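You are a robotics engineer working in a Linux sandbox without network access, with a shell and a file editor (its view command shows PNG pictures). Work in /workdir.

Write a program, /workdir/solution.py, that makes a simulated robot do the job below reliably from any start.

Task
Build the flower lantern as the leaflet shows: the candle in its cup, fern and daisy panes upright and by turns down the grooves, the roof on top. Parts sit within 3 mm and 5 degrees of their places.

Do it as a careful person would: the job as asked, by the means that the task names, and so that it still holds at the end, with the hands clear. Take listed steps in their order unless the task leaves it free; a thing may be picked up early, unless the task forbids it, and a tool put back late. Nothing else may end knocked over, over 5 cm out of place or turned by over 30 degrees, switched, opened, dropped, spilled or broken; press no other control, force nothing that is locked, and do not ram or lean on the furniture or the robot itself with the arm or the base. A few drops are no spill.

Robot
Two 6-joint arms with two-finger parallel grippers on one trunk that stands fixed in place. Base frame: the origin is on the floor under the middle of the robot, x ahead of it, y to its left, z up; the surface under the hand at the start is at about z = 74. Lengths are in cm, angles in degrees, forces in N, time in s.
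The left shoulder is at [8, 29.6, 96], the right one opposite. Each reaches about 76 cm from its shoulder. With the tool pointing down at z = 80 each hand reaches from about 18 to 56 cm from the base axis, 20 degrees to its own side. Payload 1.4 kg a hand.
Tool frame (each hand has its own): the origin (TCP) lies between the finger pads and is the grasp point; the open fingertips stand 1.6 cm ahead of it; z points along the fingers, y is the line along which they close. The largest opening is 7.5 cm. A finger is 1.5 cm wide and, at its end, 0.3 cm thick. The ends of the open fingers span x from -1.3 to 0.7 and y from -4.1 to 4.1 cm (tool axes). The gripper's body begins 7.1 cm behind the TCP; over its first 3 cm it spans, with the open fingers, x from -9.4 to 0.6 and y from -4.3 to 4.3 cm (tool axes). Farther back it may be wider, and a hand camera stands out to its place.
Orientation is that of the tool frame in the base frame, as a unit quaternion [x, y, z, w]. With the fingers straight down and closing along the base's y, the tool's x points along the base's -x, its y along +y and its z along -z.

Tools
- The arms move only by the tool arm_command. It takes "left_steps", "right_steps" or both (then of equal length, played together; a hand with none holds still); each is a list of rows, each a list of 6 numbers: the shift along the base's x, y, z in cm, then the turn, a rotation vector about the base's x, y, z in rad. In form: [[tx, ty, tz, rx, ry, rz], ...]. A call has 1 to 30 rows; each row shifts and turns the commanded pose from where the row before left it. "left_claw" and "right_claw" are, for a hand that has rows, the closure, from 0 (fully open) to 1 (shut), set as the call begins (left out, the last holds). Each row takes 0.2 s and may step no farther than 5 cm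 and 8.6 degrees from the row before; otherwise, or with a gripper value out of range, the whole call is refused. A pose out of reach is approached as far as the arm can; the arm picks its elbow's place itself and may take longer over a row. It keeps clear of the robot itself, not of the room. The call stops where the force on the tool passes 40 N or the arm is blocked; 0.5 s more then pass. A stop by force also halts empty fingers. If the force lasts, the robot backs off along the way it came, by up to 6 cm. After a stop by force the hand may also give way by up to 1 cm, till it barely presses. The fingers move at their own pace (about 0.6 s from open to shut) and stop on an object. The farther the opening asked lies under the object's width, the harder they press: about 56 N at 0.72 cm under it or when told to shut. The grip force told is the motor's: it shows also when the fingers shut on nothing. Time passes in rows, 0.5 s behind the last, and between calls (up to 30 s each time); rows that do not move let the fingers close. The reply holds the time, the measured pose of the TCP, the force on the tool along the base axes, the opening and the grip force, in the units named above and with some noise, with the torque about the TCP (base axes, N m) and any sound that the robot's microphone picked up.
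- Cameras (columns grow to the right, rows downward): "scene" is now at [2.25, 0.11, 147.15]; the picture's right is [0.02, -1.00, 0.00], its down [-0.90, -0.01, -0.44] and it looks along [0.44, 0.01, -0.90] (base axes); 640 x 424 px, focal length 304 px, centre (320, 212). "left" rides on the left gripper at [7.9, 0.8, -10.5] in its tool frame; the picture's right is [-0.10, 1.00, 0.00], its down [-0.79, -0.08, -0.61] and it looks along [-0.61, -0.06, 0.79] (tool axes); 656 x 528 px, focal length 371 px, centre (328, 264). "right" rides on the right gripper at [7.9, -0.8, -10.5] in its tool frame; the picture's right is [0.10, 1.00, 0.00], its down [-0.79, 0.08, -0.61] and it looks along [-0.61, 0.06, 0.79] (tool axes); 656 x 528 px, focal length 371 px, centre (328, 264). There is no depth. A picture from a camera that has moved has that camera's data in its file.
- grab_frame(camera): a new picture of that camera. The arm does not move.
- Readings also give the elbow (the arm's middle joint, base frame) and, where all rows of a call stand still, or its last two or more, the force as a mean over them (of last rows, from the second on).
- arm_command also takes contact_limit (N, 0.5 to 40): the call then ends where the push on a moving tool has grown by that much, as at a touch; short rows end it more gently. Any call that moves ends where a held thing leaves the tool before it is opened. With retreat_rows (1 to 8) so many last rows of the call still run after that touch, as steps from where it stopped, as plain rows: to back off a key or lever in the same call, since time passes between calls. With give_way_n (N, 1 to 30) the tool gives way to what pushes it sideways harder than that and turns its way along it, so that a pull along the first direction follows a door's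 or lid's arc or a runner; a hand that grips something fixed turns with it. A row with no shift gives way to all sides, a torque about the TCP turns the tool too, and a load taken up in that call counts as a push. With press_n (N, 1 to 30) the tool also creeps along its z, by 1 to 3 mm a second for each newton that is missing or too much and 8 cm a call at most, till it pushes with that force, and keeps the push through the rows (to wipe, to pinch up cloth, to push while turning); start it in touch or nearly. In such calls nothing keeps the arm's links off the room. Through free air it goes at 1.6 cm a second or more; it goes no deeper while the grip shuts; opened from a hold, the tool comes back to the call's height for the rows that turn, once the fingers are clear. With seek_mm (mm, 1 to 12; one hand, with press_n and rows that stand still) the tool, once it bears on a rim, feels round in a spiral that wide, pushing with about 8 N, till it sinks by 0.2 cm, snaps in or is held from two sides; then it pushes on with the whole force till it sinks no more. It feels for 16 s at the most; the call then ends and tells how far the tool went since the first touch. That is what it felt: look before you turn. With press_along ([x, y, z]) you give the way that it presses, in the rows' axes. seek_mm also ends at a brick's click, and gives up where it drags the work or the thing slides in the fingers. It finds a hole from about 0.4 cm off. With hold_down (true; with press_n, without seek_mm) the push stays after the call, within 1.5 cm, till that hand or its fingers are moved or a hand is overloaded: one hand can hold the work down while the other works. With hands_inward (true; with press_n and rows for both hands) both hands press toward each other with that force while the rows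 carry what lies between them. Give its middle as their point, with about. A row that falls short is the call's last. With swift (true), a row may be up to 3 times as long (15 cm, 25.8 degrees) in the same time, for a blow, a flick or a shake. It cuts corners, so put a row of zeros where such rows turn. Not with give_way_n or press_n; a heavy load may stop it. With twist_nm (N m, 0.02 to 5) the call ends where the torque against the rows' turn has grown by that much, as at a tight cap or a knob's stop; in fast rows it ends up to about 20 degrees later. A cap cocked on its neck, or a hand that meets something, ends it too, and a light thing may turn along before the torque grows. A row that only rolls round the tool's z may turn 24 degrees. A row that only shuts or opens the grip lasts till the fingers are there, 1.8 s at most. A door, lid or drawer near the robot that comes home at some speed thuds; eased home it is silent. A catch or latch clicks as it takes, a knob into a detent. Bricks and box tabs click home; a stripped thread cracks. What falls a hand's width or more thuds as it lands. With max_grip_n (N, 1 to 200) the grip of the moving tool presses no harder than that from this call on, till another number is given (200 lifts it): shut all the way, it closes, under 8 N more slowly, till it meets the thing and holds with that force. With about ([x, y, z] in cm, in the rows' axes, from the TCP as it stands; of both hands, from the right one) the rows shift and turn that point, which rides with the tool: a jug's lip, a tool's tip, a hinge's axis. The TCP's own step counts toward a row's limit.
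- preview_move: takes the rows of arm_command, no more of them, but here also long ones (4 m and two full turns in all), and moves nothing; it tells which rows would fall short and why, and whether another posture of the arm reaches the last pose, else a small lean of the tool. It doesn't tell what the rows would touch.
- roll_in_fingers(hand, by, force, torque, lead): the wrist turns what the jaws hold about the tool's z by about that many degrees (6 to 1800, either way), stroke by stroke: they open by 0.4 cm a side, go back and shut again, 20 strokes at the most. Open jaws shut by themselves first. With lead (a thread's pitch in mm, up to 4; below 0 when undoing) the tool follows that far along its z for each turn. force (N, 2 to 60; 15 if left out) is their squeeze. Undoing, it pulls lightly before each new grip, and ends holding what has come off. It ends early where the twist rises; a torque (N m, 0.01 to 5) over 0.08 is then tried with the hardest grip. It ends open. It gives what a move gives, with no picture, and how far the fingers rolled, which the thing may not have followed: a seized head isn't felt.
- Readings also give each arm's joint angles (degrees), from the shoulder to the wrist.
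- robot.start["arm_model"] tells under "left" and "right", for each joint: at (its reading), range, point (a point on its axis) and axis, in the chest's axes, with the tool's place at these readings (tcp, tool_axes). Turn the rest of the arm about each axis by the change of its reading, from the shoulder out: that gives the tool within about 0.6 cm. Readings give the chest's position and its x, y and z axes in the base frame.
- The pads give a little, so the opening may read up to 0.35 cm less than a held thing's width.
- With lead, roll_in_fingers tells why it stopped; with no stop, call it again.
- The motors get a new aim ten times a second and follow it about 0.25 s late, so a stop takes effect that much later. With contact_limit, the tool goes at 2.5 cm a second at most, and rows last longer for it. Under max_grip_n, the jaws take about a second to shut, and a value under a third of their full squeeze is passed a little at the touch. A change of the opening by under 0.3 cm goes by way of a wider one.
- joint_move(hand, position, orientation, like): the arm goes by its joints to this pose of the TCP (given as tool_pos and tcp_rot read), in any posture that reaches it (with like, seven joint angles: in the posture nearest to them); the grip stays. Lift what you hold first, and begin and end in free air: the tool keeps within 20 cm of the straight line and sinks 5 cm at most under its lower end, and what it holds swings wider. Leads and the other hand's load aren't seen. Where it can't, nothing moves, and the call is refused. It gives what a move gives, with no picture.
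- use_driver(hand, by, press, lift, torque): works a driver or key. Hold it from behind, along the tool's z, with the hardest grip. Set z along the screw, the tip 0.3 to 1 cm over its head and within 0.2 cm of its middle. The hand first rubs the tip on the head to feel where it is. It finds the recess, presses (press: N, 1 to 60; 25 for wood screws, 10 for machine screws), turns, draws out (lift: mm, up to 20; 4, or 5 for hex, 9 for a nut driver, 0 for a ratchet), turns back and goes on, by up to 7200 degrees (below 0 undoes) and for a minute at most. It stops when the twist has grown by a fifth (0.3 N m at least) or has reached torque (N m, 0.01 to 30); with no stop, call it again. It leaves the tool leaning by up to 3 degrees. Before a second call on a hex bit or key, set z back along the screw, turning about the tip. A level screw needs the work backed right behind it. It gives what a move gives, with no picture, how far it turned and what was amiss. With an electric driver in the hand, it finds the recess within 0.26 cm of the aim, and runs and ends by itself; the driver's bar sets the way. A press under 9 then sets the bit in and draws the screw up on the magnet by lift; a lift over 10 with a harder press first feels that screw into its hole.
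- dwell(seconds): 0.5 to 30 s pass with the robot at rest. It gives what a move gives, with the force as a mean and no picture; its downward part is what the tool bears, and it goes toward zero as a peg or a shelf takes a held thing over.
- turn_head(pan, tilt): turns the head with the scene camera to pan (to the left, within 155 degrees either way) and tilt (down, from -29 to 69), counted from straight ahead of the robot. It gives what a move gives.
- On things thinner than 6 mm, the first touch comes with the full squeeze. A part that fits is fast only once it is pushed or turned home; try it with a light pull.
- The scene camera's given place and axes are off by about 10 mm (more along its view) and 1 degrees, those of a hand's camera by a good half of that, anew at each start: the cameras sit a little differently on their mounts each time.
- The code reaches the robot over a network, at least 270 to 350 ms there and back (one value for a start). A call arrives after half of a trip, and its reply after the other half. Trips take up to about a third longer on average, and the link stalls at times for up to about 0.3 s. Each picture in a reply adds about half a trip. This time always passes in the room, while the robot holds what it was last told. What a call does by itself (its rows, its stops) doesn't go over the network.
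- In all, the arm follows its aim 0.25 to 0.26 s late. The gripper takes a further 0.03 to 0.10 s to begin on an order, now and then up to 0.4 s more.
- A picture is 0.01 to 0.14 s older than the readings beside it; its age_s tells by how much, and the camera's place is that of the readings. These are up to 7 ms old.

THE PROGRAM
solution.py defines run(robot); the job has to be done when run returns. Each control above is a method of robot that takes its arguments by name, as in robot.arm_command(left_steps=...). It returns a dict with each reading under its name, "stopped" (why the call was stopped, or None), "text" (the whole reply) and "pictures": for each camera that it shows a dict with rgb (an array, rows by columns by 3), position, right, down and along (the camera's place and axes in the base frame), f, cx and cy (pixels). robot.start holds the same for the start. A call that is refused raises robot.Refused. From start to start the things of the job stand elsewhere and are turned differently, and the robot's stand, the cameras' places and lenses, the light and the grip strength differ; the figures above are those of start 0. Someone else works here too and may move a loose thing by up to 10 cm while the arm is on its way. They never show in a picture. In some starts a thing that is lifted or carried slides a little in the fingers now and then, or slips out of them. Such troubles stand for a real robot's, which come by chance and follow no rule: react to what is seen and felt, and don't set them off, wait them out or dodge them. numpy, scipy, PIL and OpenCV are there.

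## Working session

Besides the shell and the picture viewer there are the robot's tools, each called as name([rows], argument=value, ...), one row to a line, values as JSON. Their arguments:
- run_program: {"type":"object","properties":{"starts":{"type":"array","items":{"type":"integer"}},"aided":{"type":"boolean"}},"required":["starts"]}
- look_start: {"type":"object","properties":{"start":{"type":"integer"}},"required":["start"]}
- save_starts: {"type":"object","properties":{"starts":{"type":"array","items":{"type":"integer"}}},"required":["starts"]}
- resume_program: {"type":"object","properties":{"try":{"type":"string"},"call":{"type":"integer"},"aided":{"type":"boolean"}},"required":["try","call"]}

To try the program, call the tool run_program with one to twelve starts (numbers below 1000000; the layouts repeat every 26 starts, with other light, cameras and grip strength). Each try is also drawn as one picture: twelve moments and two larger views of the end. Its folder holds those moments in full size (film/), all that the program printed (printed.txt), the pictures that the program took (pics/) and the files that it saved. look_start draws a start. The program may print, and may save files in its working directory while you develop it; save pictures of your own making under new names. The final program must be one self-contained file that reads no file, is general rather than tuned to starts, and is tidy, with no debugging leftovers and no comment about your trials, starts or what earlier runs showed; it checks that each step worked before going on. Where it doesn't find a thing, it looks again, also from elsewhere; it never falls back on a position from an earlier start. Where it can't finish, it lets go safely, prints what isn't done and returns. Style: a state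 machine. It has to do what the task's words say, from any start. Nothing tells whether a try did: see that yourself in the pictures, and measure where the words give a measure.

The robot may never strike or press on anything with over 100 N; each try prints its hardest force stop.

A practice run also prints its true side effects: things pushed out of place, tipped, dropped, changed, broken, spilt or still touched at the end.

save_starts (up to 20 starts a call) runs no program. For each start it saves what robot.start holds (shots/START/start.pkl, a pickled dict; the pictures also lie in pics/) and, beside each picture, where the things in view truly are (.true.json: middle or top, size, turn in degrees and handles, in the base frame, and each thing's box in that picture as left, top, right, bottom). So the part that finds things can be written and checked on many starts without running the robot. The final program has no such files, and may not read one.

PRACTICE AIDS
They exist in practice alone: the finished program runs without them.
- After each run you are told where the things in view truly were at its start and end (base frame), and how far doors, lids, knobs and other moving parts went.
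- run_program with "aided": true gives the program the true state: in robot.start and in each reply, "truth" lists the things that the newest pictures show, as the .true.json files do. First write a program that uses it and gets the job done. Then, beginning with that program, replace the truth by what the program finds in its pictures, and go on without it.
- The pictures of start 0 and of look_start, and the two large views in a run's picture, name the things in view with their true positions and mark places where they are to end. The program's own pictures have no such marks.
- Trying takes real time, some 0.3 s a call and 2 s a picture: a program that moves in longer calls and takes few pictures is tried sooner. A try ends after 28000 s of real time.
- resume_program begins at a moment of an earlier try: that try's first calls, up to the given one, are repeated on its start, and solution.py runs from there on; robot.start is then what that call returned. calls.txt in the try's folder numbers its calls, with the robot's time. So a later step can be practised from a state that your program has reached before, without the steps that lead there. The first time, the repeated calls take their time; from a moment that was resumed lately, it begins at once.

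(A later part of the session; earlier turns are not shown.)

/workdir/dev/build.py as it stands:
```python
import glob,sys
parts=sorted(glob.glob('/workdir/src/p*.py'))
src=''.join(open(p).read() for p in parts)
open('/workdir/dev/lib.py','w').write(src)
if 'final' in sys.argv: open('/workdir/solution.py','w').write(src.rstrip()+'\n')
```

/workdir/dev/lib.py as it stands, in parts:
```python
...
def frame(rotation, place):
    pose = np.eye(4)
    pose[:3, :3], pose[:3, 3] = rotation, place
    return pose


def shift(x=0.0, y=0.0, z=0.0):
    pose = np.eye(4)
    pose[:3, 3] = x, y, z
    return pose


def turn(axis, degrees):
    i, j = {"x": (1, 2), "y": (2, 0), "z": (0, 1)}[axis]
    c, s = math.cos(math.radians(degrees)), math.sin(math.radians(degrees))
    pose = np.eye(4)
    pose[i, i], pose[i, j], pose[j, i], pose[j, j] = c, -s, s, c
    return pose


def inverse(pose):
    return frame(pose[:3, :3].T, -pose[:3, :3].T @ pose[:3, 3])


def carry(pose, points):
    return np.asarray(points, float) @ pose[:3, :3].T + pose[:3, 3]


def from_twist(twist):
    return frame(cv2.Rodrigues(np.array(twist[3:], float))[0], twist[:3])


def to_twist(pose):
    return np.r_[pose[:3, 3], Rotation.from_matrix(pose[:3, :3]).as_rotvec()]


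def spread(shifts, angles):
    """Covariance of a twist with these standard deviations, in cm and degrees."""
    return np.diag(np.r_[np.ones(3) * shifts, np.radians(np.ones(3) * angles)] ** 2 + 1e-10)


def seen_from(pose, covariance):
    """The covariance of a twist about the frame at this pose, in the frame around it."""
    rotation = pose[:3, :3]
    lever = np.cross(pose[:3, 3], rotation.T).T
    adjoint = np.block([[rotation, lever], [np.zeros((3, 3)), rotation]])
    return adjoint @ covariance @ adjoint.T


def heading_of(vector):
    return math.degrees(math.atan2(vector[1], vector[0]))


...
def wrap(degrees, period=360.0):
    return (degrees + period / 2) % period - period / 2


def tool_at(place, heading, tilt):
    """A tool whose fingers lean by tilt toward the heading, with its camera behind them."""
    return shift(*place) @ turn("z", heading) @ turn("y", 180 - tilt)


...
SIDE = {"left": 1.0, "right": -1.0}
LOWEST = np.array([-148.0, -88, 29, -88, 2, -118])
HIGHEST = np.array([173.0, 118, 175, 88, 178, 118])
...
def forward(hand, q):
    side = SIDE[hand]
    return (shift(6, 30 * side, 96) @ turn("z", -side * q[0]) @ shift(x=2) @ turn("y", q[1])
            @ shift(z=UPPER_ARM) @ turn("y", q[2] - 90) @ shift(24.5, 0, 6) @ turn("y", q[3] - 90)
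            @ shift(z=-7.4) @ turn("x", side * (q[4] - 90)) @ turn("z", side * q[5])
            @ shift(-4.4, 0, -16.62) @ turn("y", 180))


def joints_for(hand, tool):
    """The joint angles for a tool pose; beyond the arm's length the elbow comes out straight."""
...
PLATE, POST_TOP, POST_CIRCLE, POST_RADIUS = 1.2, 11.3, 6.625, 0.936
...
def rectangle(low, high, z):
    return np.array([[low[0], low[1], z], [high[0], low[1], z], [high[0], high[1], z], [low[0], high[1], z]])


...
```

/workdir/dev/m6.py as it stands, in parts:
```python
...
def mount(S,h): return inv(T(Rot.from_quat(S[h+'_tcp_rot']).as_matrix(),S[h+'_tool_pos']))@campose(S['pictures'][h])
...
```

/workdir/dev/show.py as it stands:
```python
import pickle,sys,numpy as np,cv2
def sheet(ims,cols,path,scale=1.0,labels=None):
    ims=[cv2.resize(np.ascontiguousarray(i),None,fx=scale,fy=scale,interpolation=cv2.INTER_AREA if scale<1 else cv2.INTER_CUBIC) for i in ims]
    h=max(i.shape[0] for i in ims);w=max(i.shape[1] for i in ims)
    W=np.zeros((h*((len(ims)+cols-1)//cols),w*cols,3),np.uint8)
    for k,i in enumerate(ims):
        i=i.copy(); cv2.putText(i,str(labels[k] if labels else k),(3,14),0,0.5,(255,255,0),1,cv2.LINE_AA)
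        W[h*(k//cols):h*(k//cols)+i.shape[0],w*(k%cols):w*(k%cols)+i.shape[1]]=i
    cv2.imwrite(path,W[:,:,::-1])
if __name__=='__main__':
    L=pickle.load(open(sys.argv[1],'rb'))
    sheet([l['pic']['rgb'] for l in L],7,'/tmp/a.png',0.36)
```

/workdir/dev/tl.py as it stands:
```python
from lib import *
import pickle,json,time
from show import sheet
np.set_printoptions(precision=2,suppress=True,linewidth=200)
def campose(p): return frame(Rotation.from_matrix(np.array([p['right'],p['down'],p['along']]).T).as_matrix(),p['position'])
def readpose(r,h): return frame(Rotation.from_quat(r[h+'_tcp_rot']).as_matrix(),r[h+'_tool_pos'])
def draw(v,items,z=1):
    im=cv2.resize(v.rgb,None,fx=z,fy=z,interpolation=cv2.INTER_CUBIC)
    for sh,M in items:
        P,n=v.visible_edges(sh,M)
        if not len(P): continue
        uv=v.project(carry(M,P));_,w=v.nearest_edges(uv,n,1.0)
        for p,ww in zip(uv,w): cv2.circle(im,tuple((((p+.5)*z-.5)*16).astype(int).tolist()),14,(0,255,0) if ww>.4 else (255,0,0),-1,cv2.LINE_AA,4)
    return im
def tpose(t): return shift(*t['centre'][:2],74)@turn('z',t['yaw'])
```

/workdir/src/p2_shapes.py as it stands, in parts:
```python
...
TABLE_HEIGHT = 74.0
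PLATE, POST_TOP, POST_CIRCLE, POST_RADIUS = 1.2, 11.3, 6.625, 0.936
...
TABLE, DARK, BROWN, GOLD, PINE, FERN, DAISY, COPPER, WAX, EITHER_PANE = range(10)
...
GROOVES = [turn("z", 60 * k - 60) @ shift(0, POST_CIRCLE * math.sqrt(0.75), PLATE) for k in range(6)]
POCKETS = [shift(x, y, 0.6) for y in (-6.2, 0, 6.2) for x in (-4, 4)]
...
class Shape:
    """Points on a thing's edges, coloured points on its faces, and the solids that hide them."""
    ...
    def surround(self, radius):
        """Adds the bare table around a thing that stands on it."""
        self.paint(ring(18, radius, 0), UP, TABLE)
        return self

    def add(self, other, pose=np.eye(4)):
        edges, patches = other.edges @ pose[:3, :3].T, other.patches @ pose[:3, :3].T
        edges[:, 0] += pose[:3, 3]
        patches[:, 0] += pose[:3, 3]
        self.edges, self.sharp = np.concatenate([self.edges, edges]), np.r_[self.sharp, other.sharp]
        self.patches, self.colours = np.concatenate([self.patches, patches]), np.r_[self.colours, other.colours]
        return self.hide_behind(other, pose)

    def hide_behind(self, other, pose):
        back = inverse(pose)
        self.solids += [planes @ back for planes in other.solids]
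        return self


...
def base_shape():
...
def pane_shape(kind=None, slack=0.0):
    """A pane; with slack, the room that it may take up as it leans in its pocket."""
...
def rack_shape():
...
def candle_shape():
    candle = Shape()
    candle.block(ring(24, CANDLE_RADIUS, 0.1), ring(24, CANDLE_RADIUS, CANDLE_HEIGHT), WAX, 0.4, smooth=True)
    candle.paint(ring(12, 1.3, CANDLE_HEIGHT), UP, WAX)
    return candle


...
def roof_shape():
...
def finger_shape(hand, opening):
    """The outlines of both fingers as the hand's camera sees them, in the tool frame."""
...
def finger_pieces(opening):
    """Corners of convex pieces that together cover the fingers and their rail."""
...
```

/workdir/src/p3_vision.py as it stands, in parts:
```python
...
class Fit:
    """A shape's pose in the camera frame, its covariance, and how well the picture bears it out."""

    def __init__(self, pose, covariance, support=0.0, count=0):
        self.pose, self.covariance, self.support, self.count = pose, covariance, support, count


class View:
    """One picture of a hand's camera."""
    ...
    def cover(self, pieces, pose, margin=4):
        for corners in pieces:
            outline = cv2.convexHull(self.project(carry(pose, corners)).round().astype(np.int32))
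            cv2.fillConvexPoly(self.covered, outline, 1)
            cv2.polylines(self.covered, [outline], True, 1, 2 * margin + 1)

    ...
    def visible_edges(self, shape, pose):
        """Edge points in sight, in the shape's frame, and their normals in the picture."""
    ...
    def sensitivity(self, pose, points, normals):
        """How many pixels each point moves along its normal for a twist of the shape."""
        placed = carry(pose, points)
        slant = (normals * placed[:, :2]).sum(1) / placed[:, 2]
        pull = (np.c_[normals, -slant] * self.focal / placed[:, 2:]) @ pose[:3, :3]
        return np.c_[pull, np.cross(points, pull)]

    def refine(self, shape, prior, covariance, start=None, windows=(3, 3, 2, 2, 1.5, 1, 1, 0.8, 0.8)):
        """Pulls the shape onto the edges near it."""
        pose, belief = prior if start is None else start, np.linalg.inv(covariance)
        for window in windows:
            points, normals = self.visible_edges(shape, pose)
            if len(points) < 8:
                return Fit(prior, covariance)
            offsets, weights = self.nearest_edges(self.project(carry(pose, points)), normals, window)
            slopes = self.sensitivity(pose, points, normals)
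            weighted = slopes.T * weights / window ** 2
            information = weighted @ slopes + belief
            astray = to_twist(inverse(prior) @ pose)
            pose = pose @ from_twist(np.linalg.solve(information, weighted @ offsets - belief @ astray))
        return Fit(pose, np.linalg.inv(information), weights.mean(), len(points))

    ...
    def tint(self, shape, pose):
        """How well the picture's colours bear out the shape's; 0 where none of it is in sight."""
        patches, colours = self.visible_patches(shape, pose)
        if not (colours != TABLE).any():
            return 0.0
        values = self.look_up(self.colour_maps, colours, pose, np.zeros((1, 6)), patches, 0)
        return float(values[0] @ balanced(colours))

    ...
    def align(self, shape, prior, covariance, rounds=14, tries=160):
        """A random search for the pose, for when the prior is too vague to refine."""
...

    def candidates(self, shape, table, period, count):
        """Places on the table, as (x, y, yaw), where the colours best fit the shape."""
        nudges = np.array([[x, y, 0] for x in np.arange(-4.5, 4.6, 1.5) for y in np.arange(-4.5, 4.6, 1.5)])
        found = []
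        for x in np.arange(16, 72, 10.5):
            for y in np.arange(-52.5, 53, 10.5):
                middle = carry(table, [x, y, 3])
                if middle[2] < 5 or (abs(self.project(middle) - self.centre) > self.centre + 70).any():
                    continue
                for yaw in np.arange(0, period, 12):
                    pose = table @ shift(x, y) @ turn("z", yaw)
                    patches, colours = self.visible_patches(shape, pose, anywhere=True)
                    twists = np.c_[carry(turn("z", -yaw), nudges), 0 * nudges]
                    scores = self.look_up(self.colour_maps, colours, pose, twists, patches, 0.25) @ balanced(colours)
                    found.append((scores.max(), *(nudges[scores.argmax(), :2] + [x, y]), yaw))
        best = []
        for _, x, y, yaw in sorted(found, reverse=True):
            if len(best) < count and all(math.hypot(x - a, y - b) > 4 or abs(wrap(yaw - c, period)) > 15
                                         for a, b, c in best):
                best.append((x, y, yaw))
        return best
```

```bash
cd /workdir/src; cat > p4_arm.py <<'E'
# ------------------------------------------------------------ what is known of the scene

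class Belief:
    """A Kalman filter over both arms' joint offsets, the table's height and the things' places."""

    PARTS = {"left": range(0, 6), "right": range(6, 12), "height": range(12, 13),
             "base": range(13, 16), "rack": range(16, 19), "candle": range(19, 22), "roof": range(22, 25)}

    def __init__(self):
        self.mean = np.zeros(25)
        self.mean[self.PARTS["height"]] = TABLE_HEIGHT
        self.covariance = np.diag(np.r_[[1.0, 1.5, 1.5, 3, 3, 4] * 2, 0.5, [1.0] * 12] ** 2)
        self.known = set()

    def offsets(self, hand):
        return self.mean[self.PARTS[hand]]

    def table(self):
        return shift(z=self.mean[self.PARTS["height"]][0])

    def place(self, name):
        x, y, yaw = self.mean[self.PARTS[name]]
        return self.table() @ shift(x, y) @ turn("z", yaw)

    def camera(self, view):
        return forward(view.hand, view.joints + self.offsets(view.hand)) @ view.mount

    def put(self, name, pose, within=5.0, degrees=20.0):
        part = self.PARTS[name]
        self.mean[part] = *pose[:2, 3], heading_of(pose[:3, 0])
        self.covariance[part, :] = self.covariance[:, part] = 0
        self.loosen(name, within, degrees)
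        self.known.add(name)

    def loosen(self, name, within, degrees):
        part = self.PARTS[name]
        self.covariance[part, part] += np.array([within, within, degrees]) ** 2

    def expect(self, view, name):
        """A thing's pose in the camera frame, its slopes over the state, and its covariance."""
        pose = inverse(self.camera(view)) @ self.place(name)
        slopes = np.zeros((6, len(self.mean)))
        for i in (*self.PARTS[view.hand], *self.PARTS["height"], *self.PARTS[name]):
            self.mean[i] += 1e-3
            slopes[:, i] = to_twist(inverse(pose) @ inverse(self.camera(view)) @ self.place(name)) / 1e-3
            self.mean[i] -= 1e-3
        play = seen_from(inverse(view.mount @ pose), spread(0.15, 0.35))
        return pose, slopes, slopes @ self.covariance @ slopes.T + play

    def learn(self, view, name, fit):
        before = self.mean.copy()
        for _ in range(3):
            pose, slopes, covariance = self.expect(view, name)
            gain = self.covariance @ slopes.T @ np.linalg.inv(covariance)
            self.mean = before + gain @ (to_twist(inverse(pose) @ fit.pose) + slopes @ (self.mean - before))
        left_over = np.linalg.inv(np.linalg.inv(covariance) + fit.information)
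        self.covariance -= gain @ (covariance - left_over) @ gain.T
        part = self.PARTS[view.hand]
        self.covariance[part, part] += 0.05 ** 2


# -------------------------------------------------------------------------------- arms

class Arm:
    """One arm, moved by true tool poses: it allows for joint offsets and for friction."""

    FRICTION = np.array([0.25, 0.6, 0.4, 0.35, 0.35, 0.25])     # degrees that a joint trails by

    def __init__(self, robot, hand, belief):
        self.robot, self.hand, self.belief = robot, hand, belief
        self.read(robot.start)
        self.aim = self.joints.copy()       # the joint angles last commanded
        self.sag = np.zeros(6)              # how far the joints rest short of them, friction apart
        self.drag = np.zeros(6)             # -1 to 1: the way each joint last moved
        self.stated_mount = inverse(self.reading) @ self.stated_pose(robot.start["pictures"][hand])
        self.mount = self.stated_mount

    @staticmethod
    def stated_pose(picture):
        axes = np.array([picture["right"], picture["down"], picture["along"]], float).T
        return frame(Rotation.from_matrix(axes).as_matrix(), picture["position"])

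    def read(self, reply):
        hand = self.hand
        self.reading = frame(Rotation.from_quat(reply[f"{hand}_tcp_rot"]).as_matrix(), reply[f"{hand}_tool_pos"])
        self.joints = joints_for(hand, self.reading)
        self.opening = reply[f"{hand}_grip_width"]
        self.force = np.array(reply[f"{hand}_contact_force"])

    @property
    def tool(self):
        return forward(self.hand, self.joints + self.belief.offsets(self.hand))

    def joints_at(self, tool):
        return joints_for(self.hand, tool) - self.belief.offsets(self.hand)

    def margin(self, tool):
        """How many degrees the nearest joint limit is away at this pose."""
        joints = self.joints_at(tool)
        return min((joints - LOWEST).min(), (HIGHEST - joints).min())

    def eased(self, tool):
        """The pose, leant outward as far as the wrist's limit calls for."""
        for _ in range(6):
            joints = self.joints_at(tool)
            excess = joints[3] - (HIGHEST[3] - 1.5)
            if excess < 0.05:
                break
            outward = turn("z", -SIDE[self.hand] * joints[0])
            lean = outward @ turn("y", -0.7 * excess) @ inverse(outward)
            tool = frame(lean[:3, :3] @ tool[:3, :3], tool[:3, 3])
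        return tool

    def command(self, rows, **options):
        reply = self.robot.arm_command(**{f"{self.hand}_steps": rows}, **options)
        self.read(reply)
        return reply["stopped"]

    def follow(self, path, touching=False, **options):
        """Takes a row for each pose of the path. Tells whether it ran without a stop."""
        rows, last, aimed = [], self.joints, forward(self.hand, self.aim)
        for tool in path:
            joints = np.clip(self.joints_at(tool), LOWEST + 0.5, HIGHEST - 0.5)
            self.drag = np.clip(self.drag + (joints - last) / 0.1, -1, 1)
            self.aim, last = joints + self.sag + self.FRICTION * self.drag, joints
            pose = forward(self.hand, self.aim)
            row = np.r_[pose[:3, 3] - aimed[:3, 3], to_twist(pose @ inverse(aimed))[3:]]
            parts = max(1, math.ceil(np.linalg.norm(row[:3]) / 4.8), math.ceil(np.linalg.norm(row[3:]) / 0.145))
            rows += [(row / parts).tolist()] * parts
            aimed = pose
        started = self.joints
        for first in range(0, len(rows), 30):
            if self.command(rows[first:first + 30], **options):
                self.aim, self.drag = self.joints + self.sag, np.zeros(6)
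                return False
        if not touching:
            trust = np.clip(0.4 + np.abs(self.joints - started).max() / 10, 0, 1)
            self.sag += trust * (self.aim - self.FRICTION * self.drag - self.joints - self.sag)
        return True

    def way_to(self, start, goal, step, rows=1):
        """Poses along the straight line, turning the way round that the wrist allows."""
        change = self.joints_at(goal) - self.joints_at(start)
        swing = SIDE[self.hand] * (change[5] - change[0])
        swing += wrap(heading_of(goal[:3, 1]) - heading_of(start[:3, 1]) - swing)
        rest = to_twist(inverse(start) @ turn("z", -swing) @ goal)[3:]
        run = goal[:3, 3] - start[:3, 3]
        angle = abs(swing) + math.degrees(np.linalg.norm(rest))
        count = max(rows, math.ceil(np.linalg.norm(run) / step), math.ceil(angle / (2.5 * step)))
        return [self.eased(frame((turn("z", s * swing) @ start @ from_twist(np.r_[0, 0, 0, s * rest]))[:3, :3],
                                 start[:3, 3] + s * run)) for s in np.arange(1, count + 1) / count]

    def move(self, goal, step=1.5, rows=2, **options):
        return self.follow(self.way_to(self.tool, goal, step, rows), **options)

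    def travel(self, goal, height):
        """Goes up to the height, across, and down to the goal."""
        stops = [self.tool]
        for pose in (self.tool, goal):
            if pose[2, 3] < height - 0.3:
                stops.append(shift(z=height - pose[2, 3]) @ pose)
        stops.append(goal)
        return self.follow([pose for a, b in zip(stops, stops[1:]) for pose in self.way_to(a, b, 2.6)])

    def open_to(self, width, **options):
        claw = float(np.clip(1 - width / 7.5, 0, 1))
        self.command([[0.0] * 6] * 3, **{f"{self.hand}_claw": claw}, **options)

    def look(self, picture=None):
        picture = picture or self.robot.grab_frame(camera=self.hand)["pictures"][self.hand]
        view = View(picture)
        view.hand, view.mount = self.hand, self.mount
        view.joints = joints_for(self.hand, self.stated_pose(picture) @ inverse(self.stated_mount))
        view.cover(finger_pieces(self.opening), inverse(self.mount))
        return view

    def calibrate(self, picture=None):
        """Finds where the camera really sits on the hand, from the outlines of the fingers."""
        view = View(picture or self.robot.grab_frame(camera=self.hand)["pictures"][self.hand])
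        fingers, prior = finger_shape(self.hand, round(self.opening, 2)), inverse(self.stated_mount)
        covariance = seen_from(self.stated_mount, spread([0.4, 0.4, 0.9], 0.4))
        fit = max((view.refine(fingers, prior, covariance, view.align(fingers, prior, covariance))
                   for _ in range(4)), key=lambda fit: fit.support)
        if fit.support > 0.65:
            self.mount = inverse(fit.pose)
        return fit.support > 0.65


E
python3 - <<'E'
s=open('/workdir/src/p3_vision.py').read()
s=s.replace('''    """A shape's pose in the camera frame, its covariance, and how well the picture bears it out."""

    def __init__(self, pose, covariance, support=0.0, count=0):
        self.pose, self.covariance, self.support, self.count = pose, covariance, support, count
''','''    """A shape's pose in the camera frame, and how well the picture bears it out."""

    def __init__(self, pose, information=np.zeros((6, 6)), support=0.0, count=0, tint=0.0):
        self.pose, self.information = pose, information
        self.support, self.count, self.tint = support, count, tint
''')
s=s.replace("return Fit(prior, covariance)","return Fit(prior)")
s=s.replace('''            information = weighted @ slopes + belief
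''','''            information = weighted @ slopes
''').replace("np.linalg.solve(information, weighted","np.linalg.solve(information + belief, weighted")
s=s.replace("return Fit(pose, np.linalg.inv(information), weights.mean(), len(points))","return Fit(pose, information, weights.mean(), len(points), self.tint(shape, pose))")
s=s.replace('''    def candidates(''','''    def locate(self, shape, prior, covariance, tries=2):
        """The best fit near the prior."""
        points, normals = self.visible_edges(shape, prior)
        fits = [self.refine(shape, prior, covariance)]
        if len(points):
            blur = np.linalg.norm(self.sensitivity(prior, points, normals) @ np.linalg.cholesky(covariance), axis=1)
            for attempt in range(tries):
                if fits[-1].support < 0.78 or (attempt == 0 and np.median(blur) > 6):
                    fits.append(self.refine(shape, prior, covariance, self.align(shape, prior, covariance)))
        return max(fits, key=lambda fit: fit.support + 0.5 * fit.tint)

    def candidates(''')
open('/workdir/src/p3_vision.py','w').write(s)
E
cat > p5_scene.py <<'E'
# ------------------------------------------------------------------------------- scene

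class Scene:
    """The parts: what stands where, and finding them in pictures."""

    PERIOD = {"base": 60, "rack": 180, "candle": 12, "roof": 60}
    ENOUGH_EDGES = {"base": 80, "rack": 70, "candle": 25, "roof": 60}

    def __init__(self):
        self.belief = Belief()
        self.pockets = [EITHER_PANE] * 6
        self.grooves = [None] * 6
        self.candle_in = False
        self.roof_on = False
        self.sighting = {}

    def shape(self, name):
        shape = Shape()
        if name == "base":
            shape.add(base_shape()).surround(9.8)
            if self.candle_in:
                shape.hide_behind(candle_shape(), shift(z=PLATE))
            for groove, kind in zip(GROOVES, self.grooves):
                if kind:
                    shape.add(pane_shape(kind, 0.05), groove, edges=False)
        elif name == "rack":
            shape.add(rack_shape()).surround(11.5)
            for pocket, kind in zip(POCKETS, self.pockets):
                if kind:
                    shape.add(pane_shape(kind, 0.35), pocket, edges=False)
        else:
            shape.add(candle_shape() if name == "candle" else roof_shape()).surround(3.4 if name == "candle" else 9.8)
        return shape

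    def among_others(self, name, place):
        shape = self.shape(name)
        for other in self.belief.known - {name}:
            shape.hide_behind(self.shape(other), inverse(place) @ self.belief.place(other))
        return shape

    def convincing(self, name, fit, support=0.6):
        return fit.support > support and fit.tint > 0.6 and fit.count >= self.ENOUGH_EDGES[name]

    def track(self, view, name):
        """Looks for a thing near its last place. Tells whether it is there."""
        pose, _, covariance = self.belief.expect(view, name)
        shape = self.among_others(name, self.belief.place(name))
        fit = view.locate(shape, pose, covariance)
        if not self.convincing(name, fit, 0.68):
            nudged = view.locate(shape, pose, covariance + spread([0.8, 0.8, 0], [0, 0, 5]))
            if nudged.support > fit.support + 0.05 and self.convincing(name, nudged):
                fit = nudged
                self.belief.loosen(name, 0.8, 5)
        LOG('track',view,name,fit,pose,shape)
        if not self.convincing(name, fit):
            return False
        self.note(view, name, fit)
        return True

    def search(self, view, name):
        """Looks for a thing all over the picture. Tells whether it was found."""
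        table = inverse(self.belief.camera(view)) @ self.belief.table()
        shape, best = self.shape(name), Fit(table)
        for x, y, yaw in view.candidates(shape, table, self.PERIOD[name], 6):
            pose = table @ shift(x, y) @ turn("z", yaw)
            covariance = spread([1.2, 1.2, 0.8], [3.5, 3.5, 9])
            fit = view.refine(shape, pose, covariance, view.align(shape, pose, covariance))
            if self.convincing(name, fit, 0.68) and fit.support * fit.tint > best.support * best.tint:
                best = fit
            if best.support * best.tint > 0.68:
                break
        LOG('search',view,name,best,best.pose,shape)
        if not best.count:
            return False
        self.belief.put(name, self.belief.camera(view) @ best.pose)
        self.note(view, name, best)
        return True

    def note(self, view, name, fit):
        self.belief.learn(view, name, fit)
        self.sighting[name] = view, fit.pose

    def seen_at(self, name):
        """The thing's pose as its last picture shows it; true to that arm's model near that spot."""
        view, pose = self.sighting[name]
        return self.belief.camera(view) @ pose


E
python3 - <<'E'
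s=open('/workdir/src/p2_shapes.py').read()
a=s.index("    def add(self");b=s.index("    def hide_behind")
s=s[:a]+'''    def add(self, other, pose=np.eye(4), edges=True):
        def placed(rows):
            rows = rows @ pose[:3, :3].T
            rows[:, 0] += pose[:3, 3]
            return rows

        if edges:
            self.edges, self.sharp = np.concatenate([self.edges, placed(other.edges)]), np.r_[self.sharp, other.sharp]
        self.patches = np.concatenate([self.patches, placed(other.patches)])
        self.colours = np.r_[self.colours, other.colours]
        return self.hide_behind(other, pose)

'''+s[b:]
open('/workdir/src/p2_shapes.py','w').write(s)
E
cd ../dev; python3 build.py; python3 - <<'E'
from tl import *
h='left'
A=tool_at([35,10,95],0,0);q=joints_for(h,A)
for k in (0,5):
    d=np.zeros(6);d[k]=10;print(k,heading_of(forward(h,q+d)[:3,1])-heading_of(A[:3,1]))
E
```

```text
0 -10.0
5 10.000000000000014
```

```bash
cd /workdir/dev; cat > devlog.py <<'E'
import lib,pickle,cv2,numpy as np,os,time
from tl import draw
N=[0];REC=[];VERBOSE=[True]
def LOG(tag,view,name,fit,prior,shape):
    N[0]+=1;os.makedirs('ov',exist_ok=True)
    d=lib.to_twist(lib.inverse(prior)@fit.pose)*[10,10,10,57.3,57.3,57.3]
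    if VERBOSE[0]: print(f'  [{N[0]}] {tag} {view.hand[0]} {name} s{fit.support:.2f} t{fit.tint:.2f} n{fit.count}',d.round(1))
    im=draw(view,[(shape,fit.pose)],2)
    cv2.imwrite(f'ov/{N[0]:03d}.jpg',im[:,:,::-1],[1,88])
    pickle.dump(dict(tag=tag,name=name,rgb=view.rgb,covered=view.covered,hand=view.hand,joints=view.joints,mount=view.mount,pose=fit.pose,prior=prior,support=fit.support),open(f'ov/{N[0]:03d}.pkl','wb'))
lib.LOG=LOG
E
cat > ../solution.py <<'E'
import sys; sys.path.append('/workdir/dev')
from tl import *
from devlog import LOG
FLIP=turn('z',180)
def run(robot):
    t0=time.time()
    sc=Scene();B=sc.belief;arms={h:Arm(robot,h,B) for h in SIDE};arm=arms['left']
    for h,a in arms.items(): print(h,a.calibrate(robot.start['pictures'][h]))
    arms['right'].travel(tool_at([25,-42,101],0,10),100)
    arm.travel(tool_at([28,18,102],0,12),100);v=arm.look()
    print(sc.search(v,'rack'),sc.search(v,'base'))
    for hd in (-50,25):
        c=(B.place('rack')[:3,3]+B.place('base')[:3,3])/2
        arm.travel(shift(*c)@turn('z',hd)@tool_at([-7,0,24],0,10),98);v=arm.look();sc.track(v,'rack');sc.track(v,'base')
    print('offsets',B.offsets('left'),'base',B.mean[12:19])
    used=set()
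    for k in range(4):
        best=None
        for p in range(6):
            if not sc.pockets[p]: continue
            for t in range(-10,26,5):
                G=tool_at([-.7,0,9],0,t)
                for f in(np.eye(4),FLIP):
                    m1=min(arm.margin(shift(z=z)@B.place('rack')@POCKETS[p]@f@G) for z in(0,7))
                    for g in(np.eye(4),FLIP):
                        m2=min(arm.margin(shift(z=z)@B.place('base')@GROOVES[k]@g@G) for z in(0,11.5))
                        c=min(m1,m2,6)*5-abs(t-5)
                        if best is None or c>best[0]: best=(c,POCKETS[p]@f,GROOVES[k]@g,G,p,t,m1,m2)
        _,pocket,groove,G,p,*info=best;print('PANE',k,p,np.array(info),'t',time.time()-t0)
        arm.open_to(3.0)
        arm.travel(shift(z=7)@B.place('rack')@pocket@G,90);sc.track(arm.look(),'rack')
        arm.move(shift(z=3.5)@sc.seen_at('rack')@pocket@G);sc.track(arm.look(),'rack')
        goal=sc.seen_at('rack')@pocket@G
        arm.move(shift(z=1)@goal,1);arm.move(goal,.5)
        print(' at grip',to_twist(inverse(goal)@arm.tool)*[10,10,10,57,57,57])
        arm.open_to(0);print(' width',arm.opening)
        sc.track(arm.look(),'rack')
        Gm=inverse(sc.seen_at('rack')@pocket)@arm.tool
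        held=inverse(tool_at([Gm[0,3],0,Gm[2,3]],0,math.degrees(math.atan2(Gm[0,2],-Gm[2,2]))))
        sc.pockets[p]=None
        up=arm.tool;arm.move(shift(z=2.5)@up,.8);arm.move(arm.eased(shift(z=12.5)@up),2.5)
        cov=seen_from(inverse(held),spread([.15,.08,.15],[.6,.7,.5]))
        def measure(v,held):
            pr=inverse(arm.mount)@held;f=v.locate(pane_shape(),pr,cov);LOG('held',v,'pane',f,pr,pane_shape());return arm.mount@f.pose
        measure(arm.look(),held)
        def look():
            v=arm.look();v.cover([np.vstack([rectangle([-2.8,-.2],[2.8,.2],z) for z in(0,10)])],inverse(arm.mount)@held,2);return sc.track(v,'base')
        at=lambda z:sc.seen_at('base')@groove@shift(z=POST_TOP-PLATE+z)@inverse(held)
        arm.travel(arm.eased(B.place('base')@groove@shift(z=12.2)@inverse(held)),96.5)
        held=measure(arm.look(),held);look()
        def err():
            E=inverse(sc.seen_at('base')@groove@shift(z=POST_TOP-PLATE))@arm.tool@held
            a,b=carry(E,[[-2.6,0,0],[2.6,0,0]]);return np.array([a[1],b[1],E[0,3],a[2],b[2]])*10
        for attempt in range(6):
            for z in(1.0,.55,.25):
                arm.move(at(z),.2)
            e0=err();look();e=err()
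            f0=arm.force
            arm.move(at(-.5),.15,touching=True);e2=err()
            print(' try',attempt,'pre',e0.round(1),'seen',e.round(1),'after',e2.round(1),(arm.force-f0).round(0))
            if e2[3]<-2.5: break
            arm.move(at(1.6),1)
        else:
            print('gave up');return
        look();print(' in',err().round(1))
        for z in(-3,-6,-9.3):
            arm.move(at(z),1,touching=True);print(' down',err().round(1),arm.force)
        look();print(' low',err().round(1))
        arm.open_to(2.0);sc.grooves[k]=EITHER_PANE;B.loosen('base',.2,1)
        arm.move(shift(z=6)@arm.tool);sc.track(arm.look(),'base')
    print('time',time.time()-t0)
E
```

```text
(no output)
```

run_program(starts=[3,16])

```text
start 3: the program ran to its end; ended at 202 s after 125 calls; force stops 0; side effects: none; picture: runs/009_start3/film.png
truly, at the start (base frame, cm): lantern base middle [38.0, 8.6, 79.6], turned -90.0 degrees; battery candle middle [23.1, 11.4, 77.2], turned -86.0 degrees; fern pane middle [34.0, 37.1, 79.6], turned -110.0 degrees; daisy pane middle [31.5, 29.5, 79.6], turned -110.0 degrees; fern pane middle [37.3, 27.4, 79.6], turned -110.0 degrees; daisy pane middle [40.0, 34.9, 79.6], turned -110.0 degrees; fern pane middle [45.6, 32.8, 79.6], turned -110.0 degrees; daisy pane middle [42.8, 25.3, 79.6], turned -110.0 degrees; lantern roof middle [40.2, -15.1, 76.7], turned -97.0 degrees; letter k block middle [31.0, 51.0, 75.2], turned -85.0 degrees; locking wedge middle [31.0, 57.5, 75.0], turned -90.0 degrees; letter a block middle [38.0, 51.0, 75.2], turned -87.0 degrees; letter s block middle [38.5, 57.5, 75.2], turned -95.0 degrees; daisy block middle [45.6, 55.5, 75.2], turned -88.0 degrees; leaflet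 middle [59.7, 8.0, 87.3], turned -90.0 degrees; pane stand middle [38.5, 31.2, 75.2], turned -110.0 degrees
truly, at the end (base frame, cm): lantern base middle [38.0, 8.6, 79.6], turned -90.0 degrees; battery candle middle [23.1, 11.4, 77.2], turned -86.0 degrees; fern pane middle [33.9, 37.2, 79.6], turned -111.0 degrees; daisy pane middle [31.1, 29.7, 79.6], turned -111.0 degrees; fern pane middle [32.3, 8.6, 80.4], turned 90.0 degrees; daisy pane middle [35.3, 3.6, 80.4], turned 150.0 degrees; fern pane middle [35.2, 13.6, 80.4], turned -149.0 degrees; daisy pane middle [40.9, 13.5, 80.4], turned 150.0 degrees; lantern roof middle [40.2, -15.1, 76.7], turned -97.0 degrees; leaflet middle [59.7, 8.0, 87.3], turned -90.0 degrees; pane stand middle [38.3, 31.2, 75.2], turned -111.0 degrees; white blotter middle [27.6, -67.5, 75.3], turned -90.0 degrees; felt pad middle [35.8, -67.5, 75.4], turned -90.0 degrees; top board middle [44.0, -67.5, 75.8], turned -90.0 degrees
2.3 -92.3] [-0.9 -0.3  1.5]
  [26] track l base s0.77 t0.96 n404 [-0.9 -0.2  0.3 -0.   0.  -0. ]
 low [  0.6   0.7   0.6 -92.6 -92.6]
  [27] track l base s0.80 t0.92 n523 [-1.  -0.9  0.7 -0.2 -0.1 -0.2]
PANE 2 2 [ 5.   33.22 21.93] t 173.23538970947266
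  [28] track l rack s0.78 t0.86 n304 [ 0.8  1.5  0.3  0.3 -0.2  0. ]
  [29] track l rack s0.81 t0.84 n287 [-0.9  1.2 -0.3  0.3 -0.2 -0.1]
 at grip [ 0.46 -0.25  0.34 -0.05 -0.13  0.18]
 width 0.27
  [30] track l rack s0.80 t0.82 n288 [-0.1  1.2 -0.   0.1 -0.3 -0.1]
  [31] held l pane s0.67 t0.00 n55 [-0.   0.  -0.3 -0.1  0.2 -0. ]
  [32] held l pane s0.92 t0.00 n55 [-0.8 -0.2  0.1 -0.3  0.2 -0. ]
  [33] track l base s0.80 t0.81 n456 [-1.7 -0.5  0.2 -0.   0.5  0.1]
  [34] track l base s0.79 t0.80 n449 [ 0.2  0.2  0.1 -0.1  0.4  0.4]
 try 0 pre [0.9 0.9 0.3 3.4 3.6] seen [-0.1 -0.4  1.3  3.6  3.7] after [ 0.3  0.3 -0.5 -3.2 -3.3] [ 0.  0. -1.]
  [35] track l base s0.79 t0.84 n449 [0.4 0.6 0.2 0.  0.3 0.3]
 in [ 0.1  0.1 -0.  -3.4 -3.3]
 down [ -0.1  -0.1   1.1 -28.6 -28.4] [-0.4  0.4 -0.5]
 down [ -0.5  -0.5  -0.2 -58.1 -58.1] [ 0.  -0.3  0.7]
 down [  0.1   0.1   1.  -91.2 -91.1] [-0.1 -0.5  1.2]
  [36] track l base s0.72 t0.89 n328 [-0.6 -0.5  0.8  0.   0.2  0.1]
 low [  0.2   0.3  -0.1 -91.8 -91.6]
  [37] track l base s0.77 t0.82 n487 [-0.4 -0.3  0.9 -0.   0.2  0. ]
PANE 3 3 [ 5.   32.37 17.59] t 238.40012216567993
  [38] track l rack s0.86 t0.83 n184 [ 1.9  2.8 -0.8  0.3 -0.2 -0.2]
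  [39] track l rack s0.88 t0.81 n187 [ 1.7  1.9 -1.   0.2 -0.3 -0.2]
 at grip [-0.78  0.15 -0.15  0.02 -0.06 -0.2 ]
 width 0.3
  [40] track l rack s0.82 t0.84 n196 [ 0.2  1.1 -0.2  0.1 -0.2 -0.3]
  [41] held l pane s0.87 t0.00 n55 [ 0.8 -0.2 -0.9 -0.3  0.3 -0.1]
  [42] held l pane s0.87 t0.00 n57 [ 0.5 -0.2 -0.1 -0.3  0.  -0.1]
  [43] track l base s0.79 t0.92 n401 [-2.5 -2.1  0.3 -0.4  0.3 -0.3]
  [44] track l base s0.79 t0.91 n405 [-0.1 -1.5  0.5 -0.4  0.2  0.1]
 try 0 pre [0.6 0.7 0.1 3.  3.1] seen [-0.6 -0.7 -0.7  2.6  2.6] after [-0.  -0.1 -0.1 -7.1 -7.1] [-4.  2. -2.]
  [45] track l base s0.78 t0.93 n415 [ 0.2 -0.5  0.2 -0.3  0.3  0.2]
 in [-0.8 -0.9 -0.1 -7.1 -7. ]
 down [  0.1   0.3   0.7 -28.2 -27.8] [ 0.2 -0.5  1.3]
 down [ -0.9  -0.8   0.1 -59.4 -59.3] [ 0.5 -0.7  0.6]
 down [  0.2   0.4   0.2 -91.6 -91.5] [ 0.1 -0.3  1.4]
  [46] track l base s0.67 t0.83 n291 [-0.3  0.1 -0.1 -0.1  0.3  0.1]
 low [  0.2   0.4   0.7 -91.5 -91.3]
  [47] track l base s0.77 t0.92 n445 [ 0.1 -0.4  0.9 -0.2  0.2  0.1]
time 306.84095072746277

start 16: the program ran to its end; ended at 200 s after 119 calls; force stops 0; side effects: none; picture: runs/009_start16/film.png
truly, at the start (base frame, cm): lantern base middle [33.9, 2.2, 79.6], turned 100.0 degrees; battery candle middle [24.5, -13.7, 77.2], turned -100.0 degrees; fern pane middle [31.0, 32.1, 79.6], turned -105.0 degrees; daisy pane middle [29.2, 24.3, 79.6], turned -105.0 degrees; fern pane middle [35.1, 22.6, 79.6], turned -105.0 degrees; daisy pane middle [37.3, 30.3, 79.6], turned -105.0 degrees; fern pane middle [43.0, 28.8, 79.6], turned -105.0 degrees; daisy pane middle [40.8, 21.1, 79.6], turned -105.0 degrees; lantern roof middle [40.5, -17.5, 76.7], turned -90.0 degrees; pane stand middle [36.1,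 26.5, 75.2], turned -105.0 degrees; letter k block middle [31.0, 46.0, 75.2], turned -85.0 degrees; letter a block middle [38.0, 46.0, 75.2], turned -87.0 degrees; locking wedge middle [31.0, 52.5, 75.0], turned -90.0 degrees; letter s block middle [38.5, 52.5, 75.2], turned -95.0 degrees; leaflet middle [59.7, 3.0, 87.3], turned -90.0 degrees; daisy block middle [45.6, 50.5, 75.2], turned -88.0 degrees
truly, at the end (base frame, cm): lantern base middle [33.9, 2.2, 79.6], turned 100.0 degrees; battery candle middle [24.5, -13.7, 77.2], turned -100.0 degrees; fern pane middle [30.9, 32.1, 79.6], turned -106.0 degrees; daisy pane middle [28.8, 24.4, 79.6], turned -105.0 degrees; fern pane middle [28.3, 1.2, 80.4], turned 101.0 degrees; daisy pane middle [32.0, -3.2, 80.4], turned 160.0 degrees; fern pane middle [30.3, 6.5, 80.4], turned -140.0 degrees; daisy pane middle [35.9, 7.6, 80.4], turned 160.0 degrees; lantern roof middle [40.5, -17.5, 76.7], turned -90.0 degrees; leaflet middle [59.7, 3.0, 87.3], turned -90.0 degrees; pane stand middle [35.9, 26.6, 75.2], turned -105.0 degrees; white blotter middle [27.6, -72.5, 75.3], turned -90.0 degrees; corrugated card middle [19.4, -72.5, 75.4], turned -90.0 degrees; felt pad middle [35.8, -72.5, 75.4], turned -90.0 degrees; top board middle [44.0, -72.5, 75.8], turned -90.0 degrees
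.1 0.3 0.9]
  [25] track l base s0.75 t0.93 n388 [-0.6  0.2  0.3  0.1 -0.1 -0.1]
 low [ -0.9  -1.   -0.1 -92.3 -92.2]
  [26] track l base s0.77 t0.92 n500 [ 0.2 -0.2  0.8 -0.  -0.1 -0. ]
PANE 2 2 [ 5.   30.59 18.47] t 162.00724053382874
  [27] track l rack s0.80 t0.81 n306 [ 1.3  1.1  0.6  0.2 -0.1  0.1]
  [28] track l rack s0.79 t0.84 n283 [ 0.6  0.9  0.2  0.1 -0.1 -0. ]
 at grip [-0.23  0.64  1.42 -0.11  0.03  0.07]
 width 0.31
  [29] track l rack s0.80 t0.82 n265 [ 0.   0.6  0.3  0.1 -0.1  0. ]
  [30] held l pane s0.81 t0.00 n74 [ 0.2 -0.   0.4 -0.2 -0.3  0.1]
  [31] held l pane s0.81 t0.00 n74 [ 0.  -0.   0.2 -0.2 -0.1 -0. ]
  [32] track l base s0.80 t0.74 n418 [-3.9 -2.2  0.4 -0.4  0.4 -0. ]
  [33] track l base s0.79 t0.73 n430 [-1.6 -1.1  0.5 -0.3  0.2  0.1]
 try 0 pre [ 0.1  0.1 -0.2  2.8  2.8] seen [-0.3 -0.4  0.3  2.5  2.6] after [ 0.1  0.2 -0.5 -6.1 -6.2] [ 2. -0.  0.]
  [34] track l base s0.79 t0.78 n425 [-0.5 -0.8  0.  -0.2  0.2  0.1]
 in [-0.4 -0.4 -0.3 -5.9 -5.9]
 down [  0.    0.2  -0.5 -28.7 -28.6] [-0.2 -0.1  0.4]
 down [  0.5   0.7   0.3 -59.2 -58.8] [ 1.1 -0.4  1.3]
 down [ -0.5  -0.7  -0.4 -92.9 -93. ] [-1.   1.8  0.3]
  [35] track l base s0.73 t0.93 n347 [-1.8 -0.5  0.2  0.   0.3 -0.1]
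 low [  0.6   0.6  -0.9 -93.4 -93.4]
  [36] track l base s0.79 t0.83 n478 [-0.7 -0.6  0.3 -0.2  0.1  0. ]
PANE 3 3 [ 5.   31.31 10.29] t 228.3772394657135
  [37] track l rack s0.85 t0.81 n182 [ 1.6  3.  -0.8  0.5 -0.1  0.1]
  [38] track l rack s0.83 t0.80 n185 [ 0.8  1.9 -0.2  0.2 -0.  -0.1]
 at grip [ 1.05  0.64  0.93 -0.2   0.    0.23]
 width 0.31
  [39] track l rack s0.84 t0.85 n177 [-1.   1.  -0.4  0.2 -0.  -0.3]
  [40] held l pane s0.86 t0.00 n76 [ 0.2 -0.1  0.6 -0.2 -0.3 -0.2]
  [41] held l pane s0.72 t0.00 n76 [ 0.1 -0.1  0.6 -0.2 -0.3 -0.3]
  [42] track l base s0.75 t0.87 n398 [-0.1 -1.   0.  -0.3  0.1 -0. ]
  [43] track l base s0.75 t0.85 n398 [ 0.9 -1.1  0.5 -0.3  0.1  0.2]
 try 0 pre [-0.2 -0.3 -0.1  1.6  1.3] seen [-1.  -1.2 -1.   0.9  0.5] after [ 1.1  1.2  0.6 -3.1 -3. ] [-2.  1. -2.]
  [44] track l base s0.75 t0.88 n393 [ 2.2 -0.7  0.2 -0.2 -0.   0.3]
 in [-0.1 -0.2 -0.3 -2.8 -2.8]
 down [  0.5   0.6  -0.2 -30.9 -30.9] [ 0.6 -2.   0.1]
 down [ -0.5  -0.3   0.2 -57.  -56.9] [-0.1 -0.1  0.7]
 down [ -0.3  -0.5  -0.2 -90.4 -90.5] [ 1.1 -0.1  1.3]
  [45] track l base s0.66 t0.91 n322 [ 1.2 -0.2 -0.1 -0.1  0.1  0. ]
 low [ -0.3  -0.3   0.5 -90.4 -90.4]
  [46] track l base s0.74 t0.90 n453 [ 0.9 -0.4  0.4 -0.1 -0.  -0. ]
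time 298.47131609916687
```

```bash
cd /workdir/runs; for d in 009_start3 009_start16; do head -13 $d/printed.txt; grep -E "try| in " $d/printed.txt; done; cd ../dev; python3 - <<'E'
from tl import *
g=lambda s,k:cv2.imread(f'/workdir/runs/009_start{s}/ov/{k:03d}.jpg')[:620,330:980,::-1]
sheet([g(3,39),g(3,41),g(3,42),g(3,44),g(16,41),g(16,43)],3,'/tmp/a.png',.9)
E
```

```text
left True
right True
  [1] search l rack s0.79 t0.79 n324 [0. 0. 0. 0. 0. 0.]
  [2] search l base s0.84 t0.94 n543 [0. 0. 0. 0. 0. 0.]
True True
  [3] track l rack s0.87 t0.90 n108 [ 0.6  3.  -0.6  0.2 -0.   0.3]
  [4] track l base s0.82 t0.95 n505 [-1.5  1.7 -1.1  0.2  0.4  0.2]
  [5] track l rack s0.78 t0.82 n330 [-1.  -2.3  1.8 -0.2 -0.1 -0.1]
  [6] track l base s0.84 t0.96 n524 [-0.1 -1.   0.1 -0.1 -0.1 -0.2]
offsets [ 0.01 -0.2   0.18  3.43 -0.38 -1.74] base [73.99 36.49  8.53 29.35 37.34 31.16 68.67]
PANE 0 0 [ 5.   29.47 19.48] t 29.149282217025757
  [7] track l rack s0.76 t0.82 n284 [ 1.   2.1  1.6  0.2 -0.1  0.2]
  [8] track l rack s0.77 t0.83 n254 [-0.1  0.9  1.1  0.3 -0.3 -0.1]
 try 0 pre [0.4 0.4 0.6 1.3 1.4] seen [-1.5 -1.8  0.6  1.2  1.2] after [-1.1 -1.1  0.5  0.2  0.3] [0. 1. 3.]
 try 1 pre [-0.1 -0.1  0.8  2.7  2.8] seen [0.3 0.3 0.9 2.5 2.7] after [ 0.  -0.3  0.9 -5.6 -5.4] [1. 0. 1.]
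 in [ 0.8  0.7  0.6 -5.8 -5.6]
 try 0 pre [ 0.1  0.  -0.5  2.9  2.8] seen [-0.4 -0.5 -0.8  3.5  3.4] after [ 1.3  1.4  0.  -7.  -6.9] [0. 0. 1.]
 in [ 1.   0.9 -0.9 -7.2 -7.1]
 try 0 pre [0.9 0.9 0.3 3.4 3.6] seen [-0.1 -0.4  1.3  3.6  3.7] after [ 0.3  0.3 -0.5 -3.2 -3.3] [ 0.  0. -1.]
 in [ 0.1  0.1 -0.  -3.4 -3.3]
 try 0 pre [0.6 0.7 0.1 3.  3.1] seen [-0.6 -0.7 -0.7  2.6  2.6] after [-0.  -0.1 -0.1 -7.1 -7.1] [-4.  2. -2.]
 in [-0.8 -0.9 -0.1 -7.1 -7. ]
left True
right True
  [1] search l rack s0.79 t0.80 n285 [0. 0. 0. 0. 0. 0.]
  [2] search l base s0.80 t0.95 n625 [0. 0. 0. 0. 0. 0.]
True True
  [3] track l rack s0.86 t0.90 n109 [-0.6 -3.1 -0.  -0.5  0.2  0.3]
  [4] track l base s0.83 t0.95 n455 [-1.  -0.8  0.3 -0.1  0.4  0.3]
  [5] track l rack s0.78 t0.83 n306 [ 0.8 -0.5  1.9 -0.1 -0.3 -0.1]
  [6] track l base s0.83 t0.96 n475 [-0.   1.1 -0.4  0.2 -0.1 -0.1]
offsets [ 0.05  0.17 -0.19  1.37  1.31  0.97] base [73.8  33.5   2.21 39.6  35.84 26.59 73.77]
PANE 0 0 [ 5.   27.2  17.99] t 28.119842052459717
  [7] track l rack s0.74 t0.83 n284 [2.6 3.4 0.9 0.4 0.1 0.3]
  [8] track l rack s0.75 t0.87 n266 [ 1.   1.2  0.6  0.4 -0.   0.1]
 try 0 pre [0.3 0.4 0.3 3.4 3.3] seen [-1.  -1.1 -0.4  3.2  3. ] after [ 0.4  0.4  0.1 -3.9 -3.9] [-1. -1.  1.]
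 in [-0.7 -0.8 -0.3 -3.9 -3.9]
 try 0 pre [-0.5 -0.5  0.4  2.8  2.8] seen [-0.6 -0.5  0.7  2.9  2.9] after [-0.4 -0.4  0.4 -3.6 -3.6] [ 0.  1. -0.]
 in [-0.4 -0.4  0.5 -3.6 -3.6]
 try 0 pre [ 0.1  0.1 -0.2  2.8  2.8] seen [-0.3 -0.4  0.3  2.5  2.6] after [ 0.1  0.2 -0.5 -6.1 -6.2] [ 2. -0.  0.]
 in [-0.4 -0.4 -0.3 -5.9 -5.9]
 try 0 pre [-0.2 -0.3 -0.1  1.6  1.3] seen [-1.  -1.2 -1.   0.9  0.5] after [ 1.1  1.2  0.6 -3.1 -3. ] [-2.  1. -2.]
 in [-0.1 -0.2 -0.3 -2.8 -2.8]
```

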